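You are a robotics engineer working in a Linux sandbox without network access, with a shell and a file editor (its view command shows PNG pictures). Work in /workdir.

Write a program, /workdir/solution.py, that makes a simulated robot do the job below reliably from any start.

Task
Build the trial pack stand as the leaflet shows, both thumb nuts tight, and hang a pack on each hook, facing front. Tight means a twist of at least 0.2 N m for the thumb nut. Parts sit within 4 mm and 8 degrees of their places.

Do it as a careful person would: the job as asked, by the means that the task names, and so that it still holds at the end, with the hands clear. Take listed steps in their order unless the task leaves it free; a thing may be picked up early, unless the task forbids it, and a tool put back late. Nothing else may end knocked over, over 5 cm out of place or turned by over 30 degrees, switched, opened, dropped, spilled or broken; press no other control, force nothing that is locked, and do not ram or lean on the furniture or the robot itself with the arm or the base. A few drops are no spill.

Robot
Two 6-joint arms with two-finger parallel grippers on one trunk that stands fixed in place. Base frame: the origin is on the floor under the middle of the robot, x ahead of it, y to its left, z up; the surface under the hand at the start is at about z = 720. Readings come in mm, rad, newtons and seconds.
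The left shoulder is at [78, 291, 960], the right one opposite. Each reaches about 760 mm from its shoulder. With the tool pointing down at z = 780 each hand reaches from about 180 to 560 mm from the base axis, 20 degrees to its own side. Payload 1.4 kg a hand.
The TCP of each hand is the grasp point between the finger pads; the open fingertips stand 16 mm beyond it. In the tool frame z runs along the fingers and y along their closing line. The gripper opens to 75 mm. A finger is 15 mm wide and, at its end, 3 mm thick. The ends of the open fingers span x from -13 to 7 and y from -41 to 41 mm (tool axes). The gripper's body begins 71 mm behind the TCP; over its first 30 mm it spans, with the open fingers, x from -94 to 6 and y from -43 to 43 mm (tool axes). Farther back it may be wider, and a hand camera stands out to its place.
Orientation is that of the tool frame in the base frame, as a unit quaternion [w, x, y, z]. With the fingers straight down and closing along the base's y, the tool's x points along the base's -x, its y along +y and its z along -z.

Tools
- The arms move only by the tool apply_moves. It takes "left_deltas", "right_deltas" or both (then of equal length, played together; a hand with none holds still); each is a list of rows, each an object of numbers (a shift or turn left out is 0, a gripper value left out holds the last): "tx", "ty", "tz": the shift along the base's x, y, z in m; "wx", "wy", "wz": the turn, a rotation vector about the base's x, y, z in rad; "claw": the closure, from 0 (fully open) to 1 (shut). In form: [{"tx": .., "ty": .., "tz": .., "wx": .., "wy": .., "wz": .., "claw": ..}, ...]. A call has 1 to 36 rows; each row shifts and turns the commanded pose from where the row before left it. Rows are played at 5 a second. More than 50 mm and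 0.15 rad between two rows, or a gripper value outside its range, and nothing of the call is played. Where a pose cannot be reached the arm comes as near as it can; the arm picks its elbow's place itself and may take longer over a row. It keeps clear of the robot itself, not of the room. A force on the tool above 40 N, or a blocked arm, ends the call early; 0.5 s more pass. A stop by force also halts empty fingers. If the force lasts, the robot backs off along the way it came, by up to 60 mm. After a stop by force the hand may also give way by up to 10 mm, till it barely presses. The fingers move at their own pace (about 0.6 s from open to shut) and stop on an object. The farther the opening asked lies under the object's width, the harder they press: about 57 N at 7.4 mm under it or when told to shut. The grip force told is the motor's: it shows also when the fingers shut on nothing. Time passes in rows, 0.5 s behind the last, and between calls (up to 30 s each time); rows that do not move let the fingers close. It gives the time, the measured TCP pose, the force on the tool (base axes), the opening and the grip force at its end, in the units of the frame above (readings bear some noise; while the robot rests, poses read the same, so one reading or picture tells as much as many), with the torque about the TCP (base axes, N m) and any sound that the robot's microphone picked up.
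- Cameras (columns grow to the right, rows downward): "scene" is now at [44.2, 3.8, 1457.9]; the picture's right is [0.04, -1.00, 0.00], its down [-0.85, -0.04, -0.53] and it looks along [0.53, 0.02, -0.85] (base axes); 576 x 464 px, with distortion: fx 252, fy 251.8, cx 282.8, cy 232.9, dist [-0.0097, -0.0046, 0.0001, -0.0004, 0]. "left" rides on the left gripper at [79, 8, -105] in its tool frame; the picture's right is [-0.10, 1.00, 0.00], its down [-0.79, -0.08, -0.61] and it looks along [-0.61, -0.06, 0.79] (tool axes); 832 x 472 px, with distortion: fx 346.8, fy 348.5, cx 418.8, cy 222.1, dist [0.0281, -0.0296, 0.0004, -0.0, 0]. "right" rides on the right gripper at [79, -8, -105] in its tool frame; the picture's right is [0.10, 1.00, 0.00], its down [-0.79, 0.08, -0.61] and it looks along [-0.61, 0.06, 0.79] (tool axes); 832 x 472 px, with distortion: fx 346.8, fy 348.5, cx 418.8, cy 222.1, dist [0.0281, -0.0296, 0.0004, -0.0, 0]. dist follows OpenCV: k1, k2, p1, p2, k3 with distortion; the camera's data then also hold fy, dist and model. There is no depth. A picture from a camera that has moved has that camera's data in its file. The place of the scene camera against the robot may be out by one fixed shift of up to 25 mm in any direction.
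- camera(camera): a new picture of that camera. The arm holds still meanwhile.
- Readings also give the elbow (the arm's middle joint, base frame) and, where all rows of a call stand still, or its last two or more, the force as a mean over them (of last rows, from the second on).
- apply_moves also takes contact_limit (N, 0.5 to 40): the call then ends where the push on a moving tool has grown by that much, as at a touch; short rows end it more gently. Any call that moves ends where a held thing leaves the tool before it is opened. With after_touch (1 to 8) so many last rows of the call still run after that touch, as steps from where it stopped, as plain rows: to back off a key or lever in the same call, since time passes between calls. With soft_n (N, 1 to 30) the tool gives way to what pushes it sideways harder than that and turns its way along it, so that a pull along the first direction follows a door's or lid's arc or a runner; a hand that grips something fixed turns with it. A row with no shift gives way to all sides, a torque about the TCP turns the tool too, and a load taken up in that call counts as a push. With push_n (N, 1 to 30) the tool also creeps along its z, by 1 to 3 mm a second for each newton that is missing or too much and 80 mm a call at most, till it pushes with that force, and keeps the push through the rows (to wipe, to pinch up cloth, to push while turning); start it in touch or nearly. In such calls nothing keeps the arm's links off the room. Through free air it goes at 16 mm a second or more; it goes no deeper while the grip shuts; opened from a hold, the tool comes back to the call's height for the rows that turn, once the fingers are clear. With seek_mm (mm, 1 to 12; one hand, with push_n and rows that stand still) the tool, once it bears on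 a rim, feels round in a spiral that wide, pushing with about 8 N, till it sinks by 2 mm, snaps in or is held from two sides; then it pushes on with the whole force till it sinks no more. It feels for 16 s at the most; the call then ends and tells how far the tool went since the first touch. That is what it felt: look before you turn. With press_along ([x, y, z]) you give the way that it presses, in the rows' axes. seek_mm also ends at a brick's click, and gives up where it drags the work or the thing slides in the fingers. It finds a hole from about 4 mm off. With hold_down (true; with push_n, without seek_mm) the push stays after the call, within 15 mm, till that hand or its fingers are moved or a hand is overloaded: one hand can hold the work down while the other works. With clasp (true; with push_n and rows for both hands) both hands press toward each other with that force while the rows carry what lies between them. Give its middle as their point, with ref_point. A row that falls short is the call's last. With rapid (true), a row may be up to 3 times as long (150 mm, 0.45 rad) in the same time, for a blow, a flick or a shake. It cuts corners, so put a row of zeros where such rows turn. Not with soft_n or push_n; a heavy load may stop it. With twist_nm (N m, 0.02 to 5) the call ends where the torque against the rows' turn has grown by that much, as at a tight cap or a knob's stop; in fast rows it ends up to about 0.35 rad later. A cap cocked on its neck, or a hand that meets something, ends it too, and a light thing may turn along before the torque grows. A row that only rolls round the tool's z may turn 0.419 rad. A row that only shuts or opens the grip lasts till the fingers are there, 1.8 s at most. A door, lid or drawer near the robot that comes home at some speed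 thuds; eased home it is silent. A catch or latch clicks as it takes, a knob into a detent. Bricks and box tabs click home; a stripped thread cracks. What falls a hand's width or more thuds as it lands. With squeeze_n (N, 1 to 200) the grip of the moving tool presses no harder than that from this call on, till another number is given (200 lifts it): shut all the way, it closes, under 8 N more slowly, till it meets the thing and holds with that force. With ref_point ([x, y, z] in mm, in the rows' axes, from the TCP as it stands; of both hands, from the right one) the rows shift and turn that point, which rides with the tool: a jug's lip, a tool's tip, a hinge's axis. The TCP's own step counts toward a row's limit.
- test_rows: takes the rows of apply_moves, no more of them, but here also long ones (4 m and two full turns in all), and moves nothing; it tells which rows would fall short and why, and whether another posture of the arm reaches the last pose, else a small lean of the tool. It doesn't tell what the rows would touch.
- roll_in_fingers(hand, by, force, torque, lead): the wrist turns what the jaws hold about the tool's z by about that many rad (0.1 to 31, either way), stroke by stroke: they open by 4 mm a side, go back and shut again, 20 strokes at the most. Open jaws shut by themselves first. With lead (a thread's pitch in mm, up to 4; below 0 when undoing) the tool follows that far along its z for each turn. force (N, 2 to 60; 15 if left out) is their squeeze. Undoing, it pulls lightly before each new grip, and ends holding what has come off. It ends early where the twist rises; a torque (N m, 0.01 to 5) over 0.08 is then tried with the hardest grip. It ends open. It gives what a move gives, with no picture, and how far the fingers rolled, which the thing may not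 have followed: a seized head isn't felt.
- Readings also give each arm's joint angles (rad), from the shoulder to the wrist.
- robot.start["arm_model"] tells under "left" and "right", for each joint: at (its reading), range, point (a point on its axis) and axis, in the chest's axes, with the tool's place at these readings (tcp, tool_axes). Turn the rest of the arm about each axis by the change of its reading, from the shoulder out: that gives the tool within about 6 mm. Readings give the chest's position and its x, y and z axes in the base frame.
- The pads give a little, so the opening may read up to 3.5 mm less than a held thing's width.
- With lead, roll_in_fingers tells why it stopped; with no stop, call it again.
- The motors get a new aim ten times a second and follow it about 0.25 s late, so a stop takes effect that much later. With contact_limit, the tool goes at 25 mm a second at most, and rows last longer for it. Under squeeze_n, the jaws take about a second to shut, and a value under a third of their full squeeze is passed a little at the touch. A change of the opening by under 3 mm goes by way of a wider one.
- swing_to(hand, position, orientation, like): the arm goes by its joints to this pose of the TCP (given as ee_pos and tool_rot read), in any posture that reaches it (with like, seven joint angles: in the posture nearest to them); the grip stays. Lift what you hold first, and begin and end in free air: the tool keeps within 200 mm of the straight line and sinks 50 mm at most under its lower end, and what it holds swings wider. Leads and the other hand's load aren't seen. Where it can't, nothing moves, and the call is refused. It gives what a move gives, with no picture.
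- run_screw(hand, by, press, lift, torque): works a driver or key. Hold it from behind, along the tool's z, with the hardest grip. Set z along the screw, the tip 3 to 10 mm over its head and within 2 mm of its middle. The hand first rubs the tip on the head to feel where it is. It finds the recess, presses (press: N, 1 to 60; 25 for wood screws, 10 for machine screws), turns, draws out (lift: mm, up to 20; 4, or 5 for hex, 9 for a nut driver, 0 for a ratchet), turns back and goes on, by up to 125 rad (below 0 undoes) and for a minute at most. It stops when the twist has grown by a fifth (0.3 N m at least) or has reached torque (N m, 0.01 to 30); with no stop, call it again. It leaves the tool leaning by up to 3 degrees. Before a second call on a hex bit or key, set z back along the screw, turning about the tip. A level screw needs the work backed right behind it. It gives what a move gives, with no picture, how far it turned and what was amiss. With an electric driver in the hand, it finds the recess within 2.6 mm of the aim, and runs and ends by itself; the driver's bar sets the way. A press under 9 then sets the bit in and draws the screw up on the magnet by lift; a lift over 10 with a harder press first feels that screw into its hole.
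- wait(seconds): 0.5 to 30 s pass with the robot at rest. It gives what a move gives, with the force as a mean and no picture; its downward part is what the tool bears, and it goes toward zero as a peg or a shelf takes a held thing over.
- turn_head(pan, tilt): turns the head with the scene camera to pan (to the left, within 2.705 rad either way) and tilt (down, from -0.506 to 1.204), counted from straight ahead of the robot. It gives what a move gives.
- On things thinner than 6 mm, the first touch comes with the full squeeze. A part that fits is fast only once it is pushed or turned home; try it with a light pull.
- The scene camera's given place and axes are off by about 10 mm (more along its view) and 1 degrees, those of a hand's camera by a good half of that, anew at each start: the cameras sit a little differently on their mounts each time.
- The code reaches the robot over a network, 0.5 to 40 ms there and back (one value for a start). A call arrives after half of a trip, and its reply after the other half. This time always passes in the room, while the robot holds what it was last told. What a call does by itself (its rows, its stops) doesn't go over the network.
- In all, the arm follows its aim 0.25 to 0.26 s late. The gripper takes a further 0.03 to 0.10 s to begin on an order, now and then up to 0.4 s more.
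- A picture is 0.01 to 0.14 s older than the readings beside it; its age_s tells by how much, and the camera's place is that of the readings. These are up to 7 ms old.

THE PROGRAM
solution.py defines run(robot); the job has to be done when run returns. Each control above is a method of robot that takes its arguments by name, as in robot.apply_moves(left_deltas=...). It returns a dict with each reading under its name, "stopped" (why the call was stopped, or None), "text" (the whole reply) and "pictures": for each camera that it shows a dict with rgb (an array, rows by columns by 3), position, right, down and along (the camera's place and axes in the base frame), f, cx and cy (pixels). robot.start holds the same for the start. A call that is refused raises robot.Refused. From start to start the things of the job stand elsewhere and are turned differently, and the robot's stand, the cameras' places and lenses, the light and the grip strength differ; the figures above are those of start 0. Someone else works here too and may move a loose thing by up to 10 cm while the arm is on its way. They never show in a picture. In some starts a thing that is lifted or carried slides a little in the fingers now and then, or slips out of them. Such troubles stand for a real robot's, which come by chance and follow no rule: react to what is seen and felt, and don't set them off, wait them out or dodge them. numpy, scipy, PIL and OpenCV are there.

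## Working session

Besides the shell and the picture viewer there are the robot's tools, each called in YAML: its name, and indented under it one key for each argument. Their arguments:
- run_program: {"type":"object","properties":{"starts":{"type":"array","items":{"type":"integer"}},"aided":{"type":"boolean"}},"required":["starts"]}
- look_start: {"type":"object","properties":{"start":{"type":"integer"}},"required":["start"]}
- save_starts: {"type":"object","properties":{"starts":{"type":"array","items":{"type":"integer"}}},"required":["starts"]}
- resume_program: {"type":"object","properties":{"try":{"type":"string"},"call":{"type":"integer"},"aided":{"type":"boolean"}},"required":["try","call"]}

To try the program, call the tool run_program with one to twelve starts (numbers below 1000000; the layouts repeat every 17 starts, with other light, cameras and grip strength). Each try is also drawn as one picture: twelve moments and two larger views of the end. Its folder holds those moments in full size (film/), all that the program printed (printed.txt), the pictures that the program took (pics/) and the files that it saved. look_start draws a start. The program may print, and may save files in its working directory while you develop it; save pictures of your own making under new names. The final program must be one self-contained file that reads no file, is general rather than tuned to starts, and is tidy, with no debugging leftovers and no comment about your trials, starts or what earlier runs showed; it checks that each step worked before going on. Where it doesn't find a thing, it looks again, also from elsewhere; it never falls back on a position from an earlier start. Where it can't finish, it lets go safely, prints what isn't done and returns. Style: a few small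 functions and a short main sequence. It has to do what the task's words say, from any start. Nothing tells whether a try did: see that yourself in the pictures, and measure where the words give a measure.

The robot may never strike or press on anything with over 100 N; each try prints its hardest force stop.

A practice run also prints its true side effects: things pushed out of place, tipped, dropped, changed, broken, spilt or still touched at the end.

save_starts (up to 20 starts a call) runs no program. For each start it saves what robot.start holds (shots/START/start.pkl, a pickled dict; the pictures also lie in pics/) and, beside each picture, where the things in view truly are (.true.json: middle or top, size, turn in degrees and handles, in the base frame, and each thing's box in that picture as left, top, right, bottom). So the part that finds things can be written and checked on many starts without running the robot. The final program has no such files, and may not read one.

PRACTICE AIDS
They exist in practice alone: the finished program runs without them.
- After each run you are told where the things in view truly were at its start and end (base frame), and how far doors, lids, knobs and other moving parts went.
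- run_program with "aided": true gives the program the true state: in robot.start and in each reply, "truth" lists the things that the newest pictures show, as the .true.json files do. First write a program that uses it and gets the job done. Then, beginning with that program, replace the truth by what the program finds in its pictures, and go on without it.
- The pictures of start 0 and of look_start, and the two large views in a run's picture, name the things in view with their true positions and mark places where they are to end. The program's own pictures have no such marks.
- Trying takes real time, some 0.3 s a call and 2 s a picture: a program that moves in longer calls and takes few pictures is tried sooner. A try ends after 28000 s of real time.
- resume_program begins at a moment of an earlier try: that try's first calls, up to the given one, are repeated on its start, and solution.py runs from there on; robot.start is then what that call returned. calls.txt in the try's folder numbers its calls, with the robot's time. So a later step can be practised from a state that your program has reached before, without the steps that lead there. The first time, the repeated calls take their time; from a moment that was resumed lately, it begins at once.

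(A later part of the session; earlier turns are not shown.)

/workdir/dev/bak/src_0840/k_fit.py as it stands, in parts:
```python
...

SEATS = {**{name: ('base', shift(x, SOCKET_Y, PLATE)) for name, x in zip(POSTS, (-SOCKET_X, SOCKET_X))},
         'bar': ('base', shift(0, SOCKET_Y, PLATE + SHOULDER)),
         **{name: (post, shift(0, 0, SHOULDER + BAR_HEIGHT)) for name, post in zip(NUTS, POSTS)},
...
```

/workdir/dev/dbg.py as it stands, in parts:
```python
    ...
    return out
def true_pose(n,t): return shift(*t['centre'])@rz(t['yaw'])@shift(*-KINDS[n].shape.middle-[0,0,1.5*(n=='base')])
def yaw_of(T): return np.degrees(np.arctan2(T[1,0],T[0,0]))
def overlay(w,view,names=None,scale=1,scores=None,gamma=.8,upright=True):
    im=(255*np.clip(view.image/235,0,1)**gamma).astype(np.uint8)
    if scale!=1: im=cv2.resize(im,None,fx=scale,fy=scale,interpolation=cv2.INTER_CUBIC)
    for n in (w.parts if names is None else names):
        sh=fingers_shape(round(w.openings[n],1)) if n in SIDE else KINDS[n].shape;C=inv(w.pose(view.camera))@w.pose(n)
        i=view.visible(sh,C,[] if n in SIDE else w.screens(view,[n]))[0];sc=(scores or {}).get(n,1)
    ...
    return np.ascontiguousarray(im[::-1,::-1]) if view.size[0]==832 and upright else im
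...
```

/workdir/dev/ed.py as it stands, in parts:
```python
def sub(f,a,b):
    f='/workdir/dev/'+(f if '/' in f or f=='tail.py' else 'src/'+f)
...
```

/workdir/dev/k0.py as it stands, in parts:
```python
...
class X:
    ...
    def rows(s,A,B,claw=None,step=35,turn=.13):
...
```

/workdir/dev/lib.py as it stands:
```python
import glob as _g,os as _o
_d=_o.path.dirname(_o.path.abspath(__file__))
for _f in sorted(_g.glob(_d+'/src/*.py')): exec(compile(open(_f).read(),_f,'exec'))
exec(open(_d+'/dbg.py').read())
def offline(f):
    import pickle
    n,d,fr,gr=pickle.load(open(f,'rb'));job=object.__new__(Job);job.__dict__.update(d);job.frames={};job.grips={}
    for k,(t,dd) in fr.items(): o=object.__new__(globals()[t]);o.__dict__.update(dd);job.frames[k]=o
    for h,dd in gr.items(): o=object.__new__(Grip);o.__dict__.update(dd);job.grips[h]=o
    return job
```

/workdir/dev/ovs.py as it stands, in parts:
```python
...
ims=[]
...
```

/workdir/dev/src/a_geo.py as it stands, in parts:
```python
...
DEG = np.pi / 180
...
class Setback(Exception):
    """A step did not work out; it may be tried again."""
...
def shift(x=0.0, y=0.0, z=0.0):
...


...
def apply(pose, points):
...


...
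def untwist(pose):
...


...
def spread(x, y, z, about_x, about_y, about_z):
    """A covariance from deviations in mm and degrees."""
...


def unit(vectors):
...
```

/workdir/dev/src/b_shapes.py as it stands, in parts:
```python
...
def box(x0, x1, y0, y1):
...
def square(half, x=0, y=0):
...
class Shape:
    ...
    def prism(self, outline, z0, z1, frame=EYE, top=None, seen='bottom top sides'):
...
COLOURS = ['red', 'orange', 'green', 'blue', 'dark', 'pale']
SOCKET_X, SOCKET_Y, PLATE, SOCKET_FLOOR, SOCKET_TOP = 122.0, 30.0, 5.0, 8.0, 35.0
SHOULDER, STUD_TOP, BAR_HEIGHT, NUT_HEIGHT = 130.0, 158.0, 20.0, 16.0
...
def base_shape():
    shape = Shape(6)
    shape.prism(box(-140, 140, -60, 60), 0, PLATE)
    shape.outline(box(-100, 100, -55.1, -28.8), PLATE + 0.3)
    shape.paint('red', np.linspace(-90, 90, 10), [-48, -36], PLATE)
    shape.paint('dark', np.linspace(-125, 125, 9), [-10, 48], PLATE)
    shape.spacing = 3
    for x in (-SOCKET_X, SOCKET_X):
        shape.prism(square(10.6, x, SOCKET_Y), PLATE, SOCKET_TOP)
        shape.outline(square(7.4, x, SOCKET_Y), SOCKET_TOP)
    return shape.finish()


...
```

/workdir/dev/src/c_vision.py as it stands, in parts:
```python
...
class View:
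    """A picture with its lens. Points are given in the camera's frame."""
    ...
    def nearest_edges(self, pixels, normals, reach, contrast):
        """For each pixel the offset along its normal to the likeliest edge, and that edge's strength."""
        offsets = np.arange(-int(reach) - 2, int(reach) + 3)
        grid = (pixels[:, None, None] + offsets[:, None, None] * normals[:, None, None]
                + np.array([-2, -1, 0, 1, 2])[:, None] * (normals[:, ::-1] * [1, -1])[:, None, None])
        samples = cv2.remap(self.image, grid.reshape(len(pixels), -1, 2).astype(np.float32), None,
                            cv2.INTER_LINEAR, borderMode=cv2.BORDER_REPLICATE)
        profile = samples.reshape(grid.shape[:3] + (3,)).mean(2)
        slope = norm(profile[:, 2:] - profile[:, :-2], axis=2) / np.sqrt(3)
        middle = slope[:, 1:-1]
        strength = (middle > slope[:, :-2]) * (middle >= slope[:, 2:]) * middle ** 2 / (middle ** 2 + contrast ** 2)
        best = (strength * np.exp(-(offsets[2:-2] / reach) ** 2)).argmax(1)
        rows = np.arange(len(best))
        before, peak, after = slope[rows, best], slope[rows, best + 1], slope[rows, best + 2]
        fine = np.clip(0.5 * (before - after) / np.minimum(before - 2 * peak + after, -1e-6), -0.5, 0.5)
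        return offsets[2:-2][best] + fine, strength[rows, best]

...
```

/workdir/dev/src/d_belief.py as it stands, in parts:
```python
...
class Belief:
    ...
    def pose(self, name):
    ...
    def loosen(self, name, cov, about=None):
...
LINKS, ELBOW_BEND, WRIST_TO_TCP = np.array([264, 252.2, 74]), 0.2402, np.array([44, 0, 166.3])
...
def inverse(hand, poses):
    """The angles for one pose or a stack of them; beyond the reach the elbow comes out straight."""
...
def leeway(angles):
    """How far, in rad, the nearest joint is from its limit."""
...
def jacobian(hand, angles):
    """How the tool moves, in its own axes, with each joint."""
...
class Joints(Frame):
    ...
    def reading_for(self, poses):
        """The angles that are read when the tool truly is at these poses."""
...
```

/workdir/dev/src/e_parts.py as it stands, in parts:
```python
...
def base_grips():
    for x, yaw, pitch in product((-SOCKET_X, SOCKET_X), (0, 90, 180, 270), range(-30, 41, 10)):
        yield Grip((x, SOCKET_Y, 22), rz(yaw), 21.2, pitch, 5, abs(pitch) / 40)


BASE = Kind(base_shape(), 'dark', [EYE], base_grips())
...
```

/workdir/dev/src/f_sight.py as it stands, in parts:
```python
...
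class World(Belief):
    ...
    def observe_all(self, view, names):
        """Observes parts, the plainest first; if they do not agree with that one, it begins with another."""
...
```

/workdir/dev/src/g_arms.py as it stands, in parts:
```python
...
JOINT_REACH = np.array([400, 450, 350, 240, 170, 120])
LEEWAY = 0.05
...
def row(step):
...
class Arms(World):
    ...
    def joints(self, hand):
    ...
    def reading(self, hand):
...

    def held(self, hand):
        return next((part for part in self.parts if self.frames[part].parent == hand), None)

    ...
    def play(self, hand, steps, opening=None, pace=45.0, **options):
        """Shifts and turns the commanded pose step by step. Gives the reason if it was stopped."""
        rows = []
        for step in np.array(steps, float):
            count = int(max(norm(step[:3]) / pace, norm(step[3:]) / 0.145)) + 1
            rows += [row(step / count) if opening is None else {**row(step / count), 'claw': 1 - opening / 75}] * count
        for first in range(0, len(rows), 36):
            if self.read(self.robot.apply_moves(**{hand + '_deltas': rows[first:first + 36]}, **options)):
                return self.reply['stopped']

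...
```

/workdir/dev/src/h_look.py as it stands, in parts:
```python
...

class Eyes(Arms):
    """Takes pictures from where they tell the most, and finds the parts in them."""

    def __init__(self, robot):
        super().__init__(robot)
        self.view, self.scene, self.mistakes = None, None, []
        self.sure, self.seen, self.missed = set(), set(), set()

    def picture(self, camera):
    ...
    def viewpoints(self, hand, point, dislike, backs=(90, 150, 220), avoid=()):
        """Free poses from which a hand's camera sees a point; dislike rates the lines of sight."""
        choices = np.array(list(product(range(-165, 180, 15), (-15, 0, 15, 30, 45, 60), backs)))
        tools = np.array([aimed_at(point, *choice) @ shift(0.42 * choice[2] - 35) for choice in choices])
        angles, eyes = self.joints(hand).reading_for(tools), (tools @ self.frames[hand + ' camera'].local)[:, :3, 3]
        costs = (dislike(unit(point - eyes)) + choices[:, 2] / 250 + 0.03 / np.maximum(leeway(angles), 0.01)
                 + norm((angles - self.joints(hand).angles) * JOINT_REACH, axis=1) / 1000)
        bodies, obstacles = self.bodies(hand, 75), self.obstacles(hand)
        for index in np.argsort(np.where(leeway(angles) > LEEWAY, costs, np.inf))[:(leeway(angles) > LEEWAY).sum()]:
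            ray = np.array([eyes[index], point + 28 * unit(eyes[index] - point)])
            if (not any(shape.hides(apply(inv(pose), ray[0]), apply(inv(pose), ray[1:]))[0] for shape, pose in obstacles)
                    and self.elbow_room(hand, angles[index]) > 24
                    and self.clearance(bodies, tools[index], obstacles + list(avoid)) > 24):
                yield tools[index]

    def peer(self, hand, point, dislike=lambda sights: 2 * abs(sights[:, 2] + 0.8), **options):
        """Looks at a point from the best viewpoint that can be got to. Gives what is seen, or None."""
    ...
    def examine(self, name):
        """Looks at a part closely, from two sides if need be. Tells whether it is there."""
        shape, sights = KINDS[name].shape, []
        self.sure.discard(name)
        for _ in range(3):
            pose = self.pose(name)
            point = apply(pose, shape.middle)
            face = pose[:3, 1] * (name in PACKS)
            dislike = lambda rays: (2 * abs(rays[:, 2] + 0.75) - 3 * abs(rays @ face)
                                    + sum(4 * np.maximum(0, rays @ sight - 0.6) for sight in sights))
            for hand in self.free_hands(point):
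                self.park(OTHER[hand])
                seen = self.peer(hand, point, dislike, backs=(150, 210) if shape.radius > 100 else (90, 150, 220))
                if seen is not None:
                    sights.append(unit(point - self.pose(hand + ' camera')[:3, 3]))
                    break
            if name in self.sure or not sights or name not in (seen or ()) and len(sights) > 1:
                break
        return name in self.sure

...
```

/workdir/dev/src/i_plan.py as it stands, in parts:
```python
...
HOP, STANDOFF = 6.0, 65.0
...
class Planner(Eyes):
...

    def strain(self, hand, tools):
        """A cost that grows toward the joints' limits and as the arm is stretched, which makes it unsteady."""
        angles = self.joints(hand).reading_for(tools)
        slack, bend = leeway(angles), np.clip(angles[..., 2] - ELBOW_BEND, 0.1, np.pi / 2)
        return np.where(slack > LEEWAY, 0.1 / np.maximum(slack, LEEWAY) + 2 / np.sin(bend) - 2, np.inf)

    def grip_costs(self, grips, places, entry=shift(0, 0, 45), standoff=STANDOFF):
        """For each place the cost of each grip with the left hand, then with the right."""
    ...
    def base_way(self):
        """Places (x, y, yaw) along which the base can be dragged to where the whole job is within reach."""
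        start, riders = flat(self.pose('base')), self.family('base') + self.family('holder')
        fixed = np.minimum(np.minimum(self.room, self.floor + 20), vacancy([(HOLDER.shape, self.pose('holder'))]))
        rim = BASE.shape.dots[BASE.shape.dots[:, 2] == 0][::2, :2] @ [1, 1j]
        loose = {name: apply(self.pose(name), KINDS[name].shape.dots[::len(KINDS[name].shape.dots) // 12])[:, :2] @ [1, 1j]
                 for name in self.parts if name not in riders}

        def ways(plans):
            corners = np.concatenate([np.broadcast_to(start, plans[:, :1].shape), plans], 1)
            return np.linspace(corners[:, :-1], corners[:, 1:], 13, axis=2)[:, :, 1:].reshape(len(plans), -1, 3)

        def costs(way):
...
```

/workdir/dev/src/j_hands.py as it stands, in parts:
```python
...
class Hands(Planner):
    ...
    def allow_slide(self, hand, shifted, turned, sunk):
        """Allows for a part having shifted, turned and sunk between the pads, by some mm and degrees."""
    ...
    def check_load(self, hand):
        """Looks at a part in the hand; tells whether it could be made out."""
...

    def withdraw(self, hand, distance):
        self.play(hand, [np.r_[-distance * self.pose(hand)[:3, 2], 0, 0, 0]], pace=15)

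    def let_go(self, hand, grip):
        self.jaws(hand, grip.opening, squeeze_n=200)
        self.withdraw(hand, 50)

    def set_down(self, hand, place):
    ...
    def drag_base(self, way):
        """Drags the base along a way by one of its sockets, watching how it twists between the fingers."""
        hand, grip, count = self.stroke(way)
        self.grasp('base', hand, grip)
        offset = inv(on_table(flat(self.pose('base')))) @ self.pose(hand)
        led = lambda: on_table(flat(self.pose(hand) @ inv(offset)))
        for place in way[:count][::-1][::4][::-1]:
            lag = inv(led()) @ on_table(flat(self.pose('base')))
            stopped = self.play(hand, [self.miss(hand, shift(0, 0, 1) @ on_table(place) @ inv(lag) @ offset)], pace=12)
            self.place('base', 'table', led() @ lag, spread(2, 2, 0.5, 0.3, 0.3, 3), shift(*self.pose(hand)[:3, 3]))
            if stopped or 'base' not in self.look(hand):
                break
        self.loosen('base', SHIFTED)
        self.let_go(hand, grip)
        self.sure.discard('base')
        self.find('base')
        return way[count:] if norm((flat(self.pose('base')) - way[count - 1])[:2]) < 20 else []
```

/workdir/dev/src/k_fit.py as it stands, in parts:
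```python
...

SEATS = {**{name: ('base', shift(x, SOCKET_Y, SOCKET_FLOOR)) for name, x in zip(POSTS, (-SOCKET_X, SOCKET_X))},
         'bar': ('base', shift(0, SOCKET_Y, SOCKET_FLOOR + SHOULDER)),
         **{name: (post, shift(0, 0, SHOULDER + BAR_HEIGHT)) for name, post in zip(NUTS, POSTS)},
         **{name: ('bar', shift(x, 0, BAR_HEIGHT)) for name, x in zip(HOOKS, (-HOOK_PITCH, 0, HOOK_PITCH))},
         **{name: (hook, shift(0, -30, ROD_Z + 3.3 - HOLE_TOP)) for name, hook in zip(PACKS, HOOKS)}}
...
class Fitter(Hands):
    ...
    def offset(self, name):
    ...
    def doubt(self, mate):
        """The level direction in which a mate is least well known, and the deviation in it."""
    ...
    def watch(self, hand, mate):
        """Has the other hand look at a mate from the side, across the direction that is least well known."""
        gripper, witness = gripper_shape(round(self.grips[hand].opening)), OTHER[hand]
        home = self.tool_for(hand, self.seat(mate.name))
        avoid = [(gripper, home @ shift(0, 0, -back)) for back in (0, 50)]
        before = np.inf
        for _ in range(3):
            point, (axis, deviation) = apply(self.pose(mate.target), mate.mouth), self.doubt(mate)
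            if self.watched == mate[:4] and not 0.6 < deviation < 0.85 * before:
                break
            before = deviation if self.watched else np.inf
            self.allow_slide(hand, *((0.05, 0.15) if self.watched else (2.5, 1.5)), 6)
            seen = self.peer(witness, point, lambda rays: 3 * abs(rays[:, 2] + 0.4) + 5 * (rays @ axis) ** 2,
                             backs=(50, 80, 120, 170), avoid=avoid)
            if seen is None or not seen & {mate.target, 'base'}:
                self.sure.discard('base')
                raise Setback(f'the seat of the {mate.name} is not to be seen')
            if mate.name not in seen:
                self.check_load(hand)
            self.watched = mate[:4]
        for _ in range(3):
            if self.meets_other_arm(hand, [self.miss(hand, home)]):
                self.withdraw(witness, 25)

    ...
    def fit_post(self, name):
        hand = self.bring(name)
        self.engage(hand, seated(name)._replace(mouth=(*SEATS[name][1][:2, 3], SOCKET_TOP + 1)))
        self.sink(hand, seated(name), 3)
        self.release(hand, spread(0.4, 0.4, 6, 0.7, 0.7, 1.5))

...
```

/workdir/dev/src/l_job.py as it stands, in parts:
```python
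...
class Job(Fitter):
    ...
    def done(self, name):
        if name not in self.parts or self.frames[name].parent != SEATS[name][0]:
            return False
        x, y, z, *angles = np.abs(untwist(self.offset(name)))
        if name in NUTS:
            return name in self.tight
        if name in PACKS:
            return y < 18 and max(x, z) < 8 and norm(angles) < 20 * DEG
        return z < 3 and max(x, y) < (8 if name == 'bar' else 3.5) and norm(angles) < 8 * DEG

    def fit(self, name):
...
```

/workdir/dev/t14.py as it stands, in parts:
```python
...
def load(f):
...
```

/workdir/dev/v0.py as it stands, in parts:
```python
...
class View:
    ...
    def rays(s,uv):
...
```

```bash
cd /workdir/dev; cat > /tmp/t1.py <<'E'
import sys;sys.path.insert(0,'/workdir/dev')
from lib import *
R=glob.glob('/workdir/runs/042_start0*')[0]
job=offline(R+'/ck_0615.pkl')
im=cv2.imread(R+'/ov_0615.jpg')[::-1,::-1,::-1]
m=((im[...,0].astype(int)-im[...,1]>60)&(im[...,2].astype(int)-im[...,1]>60)).astype(np.uint8)
im=cv2.inpaint(np.ascontiguousarray(im),cv2.dilate(m,np.ones((3,3),np.uint8)),2,cv2.INPAINT_TELEA)
im=(235*(im/255)**(1/.8)).astype(np.uint8)
pic=json.load(open(R+'/pics/000_right.json'));pic['rgb']=im
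v=View(pic,'right camera')
print('angles',job.joints('right').angles/DEG,'errors',job.joints('right').errors[:10]/DEG)
before=job.pose('right').copy()
job.loosen('right',spread(8,8,8,3,3,3))
print(job.observe_all(v,['bar','left post','right post','orange pack','base','blue pack','green pack']))
d=untwist(inv(before)@job.pose('right'));print(d[:3],d[3:]/DEG)
print('joint eq',solve(jacobian('right',job.joints('right').angles),d)/DEG)
cv2.imwrite('/tmp/a.png',overlay(job,v)[...,::-1])
E
python3 /tmp/t1.py
```

```text
angles [ 19.8  61.6  29.   73.2 -60.5 -80.6] errors [ 0.8  0.1 -0.4  5.3  0.6  2.3  0.1 -0.1  0.2  0.5]
{'green pack': np.float64(0.5329737869976571), 'bar': np.float64(0.5874207112422974), 'blue pack': np.float64(0.6248502762571361), 'left post': np.float64(0.22128476406497982), 'orange pack': np.float64(0.5671960044112)}
[14.3 11.1  5.5] [-3.2  2.3  1.9]
joint eq [  0.3   6.1 -10.1  10.6   1.9  -3.7]
```

View /tmp/a.png

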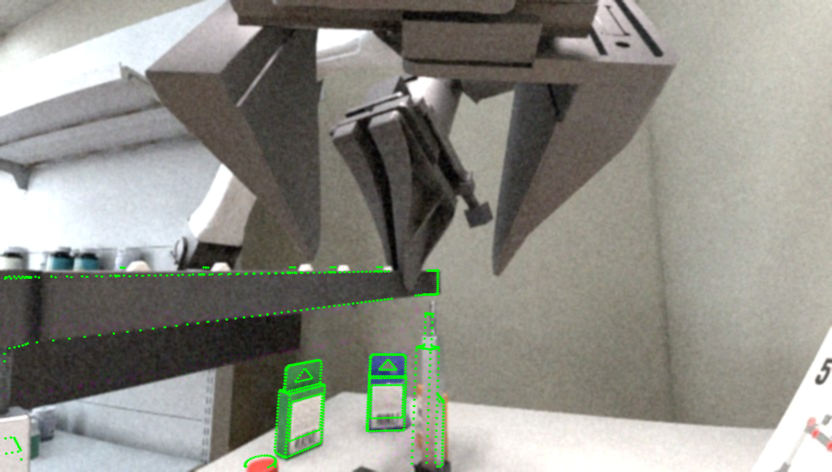

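```bash
cd /workdir/dev; cat ed.py; cat > /tmp/e.py <<'E'
import sys;sys.path.insert(0,'/workdir/dev')
from ed import sub
sub('c_vision.py',"""        middle = slope[:, 1:-1]
        strength = (middle > slope[:, :-2]) * (middle >= slope[:, 2:]) * middle ** 2 / (middle ** 2 + contrast ** 2)
""","""        middle, light = slope[:, 1:-1], np.minimum(1, (profile[:, 2:-2].mean(2) + 15) / 150)
        strength = (middle > slope[:, :-2]) * (middle >= slope[:, 2:]) * middle ** 2 / (middle ** 2 + light * contrast ** 2)
""")
sub('b_shapes.py',"""    shape.spacing = 3
    for x in (-SOCKET_X""","""    shape.spacing = 4
    for x in (-SOCKET_X""")
sub('j_hands.py',"spread(2, 2, 0.5, 0.3, 0.3, 3), shift","spread(2, 2, 0.5, 0.3, 0.3, 5), shift")
sub('g_arms.py','''        """Shifts and turns the commanded pose step by step. Gives the reason if it was stopped."""''',
 '''        """Shifts and turns the commanded pose step by step; the fingers move at the end. Tells why it was stopped."""''')
sub('g_arms.py',"""            rows += [row(step / count) if opening is None else {**row(step / count), 'claw': 1 - opening / 75}] * count
""","""            rows += [row(step / count)] * count
        if opening is not None:
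            rows[-3:] = [{**each, 'claw': 1 - opening / 75} for each in rows[-3:]]
""")
# strain moves to Arms
old='''    def strain(self, hand, tools):
        """A cost that grows toward the joints' limits and as the arm is stretched, which makes it unsteady."""
        angles = self.joints(hand).reading_for(tools)
        slack, bend = leeway(angles), np.clip(angles[..., 2] - ELBOW_BEND, 0.1, np.pi / 2)
        return np.where(slack > LEEWAY, 0.1 / np.maximum(slack, LEEWAY) + 2 / np.sin(bend) - 2, np.inf)

'''
sub('i_plan.py',old,'')
sub('g_arms.py',"    def held(self, hand):",old+"    def held(self, hand):")
sub('h_look.py',"""        costs = (dislike(unit(point - eyes)) + choices[:, 2] / 250 + 0.03 / np.maximum(leeway(angles), 0.01)
                 + norm((angles - self.joints(hand).angles) * JOINT_REACH, axis=1) / 1000)
        bodies, obstacles = self.bodies(hand, 75), self.obstacles(hand)
        for index in np.argsort(np.where(leeway(angles) > LEEWAY, costs, np.inf))[:(leeway(angles) > LEEWAY).sum()]:
""","""        costs = (dislike(unit(point - eyes)) + choices[:, 2] / 250 + 0.4 * self.strain(hand, tools) + 0.6 * angles[:, 4] ** 4
                 + norm((angles - self.joints(hand).angles) * JOINT_REACH, axis=1) / 1000)
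        bodies, obstacles = self.bodies(hand, 75), self.obstacles(hand)
        for index in np.argsort(costs)[:np.isfinite(costs).sum()]:
""")
sub('j_hands.py','''    def withdraw(self, hand, distance):
        self.play(hand, [np.r_[-distance * self.pose(hand)[:3, 2], 0, 0, 0]], pace=15)
''','''    def withdraw(self, hand, distance):
        """Draws a hand back along its fingers, as far as the arm's reach allows."""
        while distance > 15 and leeway(inverse(hand, self.reading(hand) @ shift(0, 0, -distance))) < 0:
            distance -= 5
        self.play(hand, [np.r_[-distance * self.pose(hand)[:3, 2], 0, 0, 0]], pace=15)
''')
sub('j_hands.py',"""        self.withdraw(hand, 50)
""","""        self.withdraw(hand, STANDOFF)
""")
sub('k_fit.py','''        avoid = [(gripper, home @ shift(0, 0, -back)) for back in (0, 50)]
        before = np.inf
        for _ in range(3):
            point, (axis, deviation) = apply(self.pose(mate.target), mate.mouth), self.doubt(mate)
            if self.watched == mate[:4] and not 0.6 < deviation < 0.85 * before:
                break
            before = deviation if self.watched else np.inf
            self.allow_slide(hand, *((0.05, 0.15) if self.watched else (2.5, 1.5)), 6)
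            seen = self.peer(witness, point, lambda rays: 3 * abs(rays[:, 2] + 0.4) + 5 * (rays @ axis) ** 2,
                             backs=(50, 80, 120, 170), avoid=avoid)
            if seen is None or not seen & {mate.target, 'base'}:
                self.sure.discard('base')
                raise Setback(f'the seat of the {mate.name} is not to be seen')
            if mate.name not in seen:
                self.check_load(hand)
            self.watched = mate[:4]
        for _ in range(3):
''','''        avoid = [(gripper, home @ shift(0, 0, -back)) for back in (0, STANDOFF)]
        before, in_vain = np.inf, []
        for tries_left in reversed(range(5)):
            point, (axis, deviation) = apply(self.pose(mate.target), mate.mouth), self.doubt(mate)
            if self.watched == mate[:4] and not (0.7 < deviation < 0.85 * before and tries_left > 1):
                break
            before = deviation if self.watched else np.inf
            self.allow_slide(hand, *((0.05, 0.15) if self.watched else (2.5, 1.5)), 6)
            seen = self.peer(witness, point, lambda rays: 3 * abs(rays[:, 2] + 0.4) + 5 * (rays @ axis) ** 2 + alike(rays, in_vain),
                             backs=(50, 80, 120, 170), avoid=avoid)
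            self.watched = mate[:4] if seen and seen & {mate.target, 'base'} else None
            if not self.watched:
                in_vain.append(unit(point - self.pose(witness + ' camera')[:3, 3]))
                if seen is None or len(in_vain) > 1 or not tries_left:
                    self.sure.discard('base')
                    raise Setback(f'the seat of the {mate.name} is not to be seen')
            elif mate.name not in seen:
                self.check_load(hand)
        for _ in range(3):
''')
sub('h_look.py','''            dislike = lambda rays: (2 * abs(rays[:, 2] + 0.75) - 3 * abs(rays @ face)
                                    + sum(4 * np.maximum(0, rays @ sight - 0.6) for sight in sights))
''','''            dislike = lambda rays: 2 * abs(rays[:, 2] + 0.75) - 3 * abs(rays @ face) + alike(rays, sights)
''')
sub('h_look.py','''class Eyes(Arms):''','''def alike(rays, sights):
    """A cost for lines of sight that are much like some earlier ones."""
    return sum(4 * np.maximum(0, rays @ sight - 0.6) for sight in sights)


class Eyes(Arms):''')
sub('l_job.py',"""        return z < 3 and max(x, y) < (8 if name == 'bar' else 3.5) and norm(angles) < 8 * DEG
""","""        return self.offset(name)[2, 3] < 3 and z < 8 and max(x, y) < (8 if name == 'bar' else 3.5) and norm(angles) < 8 * DEG
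""")
E
python3 /tmp/e.py; grep -n "REL.*post\|post  *on" /workdir/runs/042_start5*/log.txt | cut -c1-200
```

```text
def sub(f,a,b):
    f='/workdir/dev/'+(f if '/' in f or f=='tail.py' else 'src/'+f)
    s=open(f).read();assert s.count(a)==1,(f,a,s.count(a));open(f,'w').write(s.replace(a,b))
533:REL left post [-0.   0.  -2.   0.  -0.4  0.1] sd [0.4 0.3 0.6 0.3 0.5 1.1]
641:REL right post [ 0.   0.  -2.6 -0.1 -0.1  0.2] sd [0.3 0.4 0.7 0.3 0.2 1. ]
1602:  left post    on base       [456.7 126.4 804.9] -93.6 tilt 1.3 True
1603:  right post   on base       [ 440.1 -118.   805. ] -96.8 tilt 0.4 True
```

```bash
cd /workdir/dev; python3 -c "
import json
for t in json.load(open('/workdir/shots/5/pics/000_scene.true.json'))['things']: print({k:v for k,v in t.items() if k!='box'})
" | cut -c1-220; grep -n "ERR" /workdir/runs/042_start5*/log.txt | cut -c1-120 | head -12;  ls /workdir/runs/042_start5*/ov_* | wc -l; grep -n "grasp base" -A8 /workdir/runs/042_start5*/log.txt | grep camera | head
```

```text
{'name': 'stand base', 'centre': [627.0, -148.0, 739.0], 'size': [280.0, 120.0, 38.0], 'yaw': 93.0, 'tilt': 0, 'foot_top_z': [720.0, 758.0]}
{'name': 'stand post', 'centre': [469.0, -222.0, 809.0], 'size': [14.0, 14.0, 158.0], 'yaw': -91.0, 'tilt': 0, 'foot_top_z': [730.0, 888.0]}
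{'name': 'stand post', 'centre': [468.0, -302.0, 809.0], 'size': [14.0, 14.0, 158.0], 'yaw': -91.0, 'tilt': 0, 'foot_top_z': [730.0, 888.0]}
{'name': 'crossbar', 'centre': [483.0, -7.0, 731.0], 'size': [262.0, 18.0, 23.0], 'yaw': -74.0, 'tilt': 0, 'foot_top_z': [720.0, 743.0]}
{'name': 'display hook', 'centre': [376.0, -208.0, 755.0], 'size': [20.0, 70.0, 25.0], 'yaw': -91.0, 'tilt': 1, 'foot_top_z': [742.0, 768.0]}
{'name': 'vitamin d pack', 'centre': [390.0, 338.0, 767.0], 'size': [48.0, 20.0, 94.0], 'yaw': -113.0, 'tilt': 0, 'foot_top_z': [720.0, 814.0]}
{'name': 'display hook', 'centre': [375.0, -260.0, 755.0], 'size': [20.0, 70.0, 25.0], 'yaw': -91.0, 'tilt': 1, 'foot_top_z': [742.0, 768.0]}
{'name': 'probiotic pack', 'centre': [306.0, 224.0, 767.0], 'size': [48.0, 20.0, 94.0], 'yaw': -175.0, 'tilt': 0, 'foot_top_z': [720.0, 814.0]}
{'name': 'display hook', 'centre': [374.0, -312.0, 755.0], 'size': [20.0, 70.0, 25.0], 'yaw': -91.0, 'tilt': 1, 'foot_top_z': [742.0, 768.0]}
{'name': 'melatonin pack', 'centre': [521.0, 200.0, 767.0], 'size': [48.0, 20.0, 94.0], 'yaw': 81.0, 'tilt': 0, 'foot_top_z': [720.0, 814.0]}
{'name': 'thumb nut', 'centre': [365.0, 102.0, 728.0], 'size': [27.0, 27.0, 16.0], 'yaw': 1.0, 'tilt': 0, 'foot_top_z': [720.0, 736.0]}
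{'name': 'thumb nut', 'centre': [367.0, -56.0, 728.0], 'size': [27.0, 27.0, 16.0], 'yaw': -70.0, 'tilt': 0, 'foot_top_z': [720.0, 736.0]}
{'name': 'parts holder', 'centre': [408.0, -261.0, 742.0], 'size': [150.0, 170.0, 45.0], 'yaw': -91.0, 'tilt': 0, 'foot_top_z': [720.0, 765.0]}
{'name': 'biotin bottle', 'centre': [355.0, -440.0, 758.0], 'size': [42.0, 42.0, 76.0], 'yaw': -105.0, 'tilt': 0, 'foot_top_z': [720.0, 796.0]}
{'name': 'ginkgo bottle', 'centre': [455.0, -440.0, 761.0], 'size': [45.0, 45.0, 82.0], 'yaw': -90.0, 'tilt': 0, 'foot_top_z': [720.0, 802.0]}
{'name': 'magnesium bottle', 'centre': [325.0, -525.0, 764.0], 'size': [48.0, 48.0, 88.0], 'yaw': -80.0, 'tilt': 0, 'foot_top_z': [720.0, 808.0]}
477:   WATCH [ 2.7  1.8 28.3] [-0.1 -0.2 -0.6] sd 1.61 ERR [-0.2  1.   0.9]
482:   WATCH [ 2.6  1.7 28. ] [-0.1 -0.3 -0.6] sd 1.45 ERR [-0.3  0.8  0.7]
501:   GLANCE [0.1 0.8 4.5] [ 0.1 -0.2 -0.4] sd 1.01 ERR [-1.7  0.6  0.2]
513:   GLANCE [ 0.   0.7 -8.6] [ 0.3  0.1 -0.3] sd 2.35 ERR [-0.5  1.3  0.1]
578:   WATCH [-1.9 -1.8 34.9] [-1.   0.3  0.8] sd 0.97 ERR [ 1.4  2.5 -0.1]
583:   WATCH [-1.9 -1.7 34.5] [-0.8  0.3  0.9] sd 0.78 ERR [ 0.4  2.4 -0.5]
588:   WATCH [-1.8 -1.8 34.6] [-0.8  0.2  1. ] sd 0.75 ERR [ 0.4  2.4 -0.4]
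609:   GLANCE [ 0.5 -0.3  5.5] [ 0.2 -0.   0.1] sd 0.54 ERR [-0.7  1.2 -0.5]
621:   GLANCE [ 0.   0.1 -7.5] [0.3 0.  0.1] sd 1.20 ERR [-0.1  1.5 -0.6]
683:   WATCH [-0.8  0.7 30.2] [-0.5  1.2  0.2] sd 1.81 ERR [-0.1  1.3  2.6]
688:   WATCH [-0.5  0.7 30.4] [-0.5  1.1  0.1] sd 0.52 ERR [0.2 1.3 2.5]
707:   GLANCE [-1.1  2.   5.5] [-0.2  3.6  0.2] sd 0.69 ERR [1.4 0.3 2. ]
211
198-   #121 right camera basb:77
252-   #158 right camera basb:76 holh:-
296-   #192 right camera basb:64 holh:75 grep:69 firh:80 lefp:71 barb:96 sech:64 secn:91
301-   #195 right camera grep:71 basb:47 holh:74 firh:76 lefp:62 secn:75
321-   #206 right camera basb:64 holh:76 grep:69 firh:81 lefp:67 barb:87 sech:62 secn:-
355-   #230 right camera holh:84 basb:82 thih:75 lefp:73 sech:84 secn:89 firh:79
396-   #261 right camera holh:77 basb:75 rigp:67 firh:81 sech:75 thih:82 lefp:85
401-   #264 right camera holh:76 basb:70 rigp:70 firh:81 sech:75 thih:75 lefp:-
```

```bash
cd /workdir/dev; sed -n '470,530p' /workdir/runs/042_start5*/log.txt | grep camera | cut -c1-120
```

```text
   #314 right camera orap:80 grep:81 blup:76 barb:77 lefp:78
   #317 left camera basb:73 blup:78 barb:74 lefp:73 grep:77
   #320 left camera basb:71 blup:66 grep:70 lefp:80 barb:80
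   #331 left camera basb:80 lefp:75 barb:80
   #332 right camera barb:75 lefp:73
   #337 left camera basb:81 lefp:66 barb:80
   #345 right camera orap:76 grep:74 blup:77 barb:81 lefp:68
```

```bash
cd /workdir/dev; python3 ovs.py 042_start5 320 331 192 121
```

```text
(no output)
```

View /tmp/a.png

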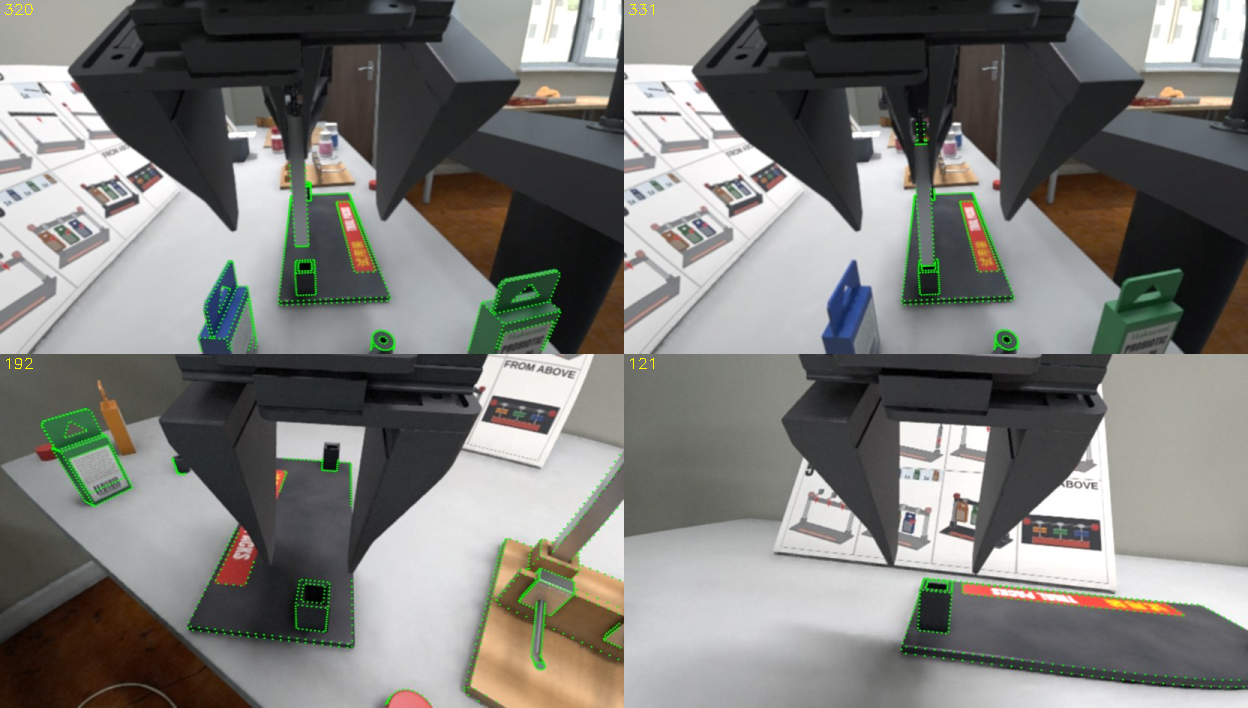

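```bash
cd /workdir/dev; cat > /tmp/e.py <<'E'
import sys;sys.path.insert(0,'/workdir/dev')
from ed import sub
sub('b_shapes.py',"SOCKET_X, SOCKET_Y, PLATE, SOCKET_FLOOR, SOCKET_TOP = 122.0, 30.0, 5.0, 8.0, 35.0","FEET, PLATE, SOCKET_X, SOCKET_Y, SOCKET_TOP = 3.0, 8.0, 122.0, 30.0, 38.0")
sub('b_shapes.py',"""    shape.prism(box(-140, 140, -60, 60), 0, PLATE)
""","""    shape.prism(square(3), 0, FEET, seen='')
    shape.prism(box(-140, 140, -60, 60), FEET, PLATE)
""")
sub('i_plan.py',"BASE.shape.dots[:, 2] == 0]","BASE.shape.dots[:, 2] == FEET]")
sub('e_parts.py',"(x, SOCKET_Y, 22)","(x, SOCKET_Y, 25)")
sub('k_fit.py',"shift(x, SOCKET_Y, SOCKET_FLOOR)","shift(x, SOCKET_Y, PLATE)")
sub('k_fit.py',"SOCKET_FLOOR + SHOULDER","PLATE + SHOULDER")
sub('k_fit.py',"(*SEATS[name][1][:2, 3], SOCKET_TOP + 1)","(*SEATS[name][1][:2, 3], SOCKET_TOP)")
sub('k_fit.py',"spread(0.4, 0.4, 6, 0.7, 0.7, 1.5)","spread(0.4, 0.4, 3, 0.7, 0.7, 1.5)")
sub('./dbg.py',"-[0,0,1.5*(n=='base')])",")")
E
python3 /tmp/e.py; python3 -c "
from lib import *
print(BASE.shape.middle,BASE.rests[0][:3,3],(BASE.shape.dots[:,2]==FEET).sum())"; ./mk.sh
```

```text
[ 0.  0. 19.] [0. 0. 0.] 122
```

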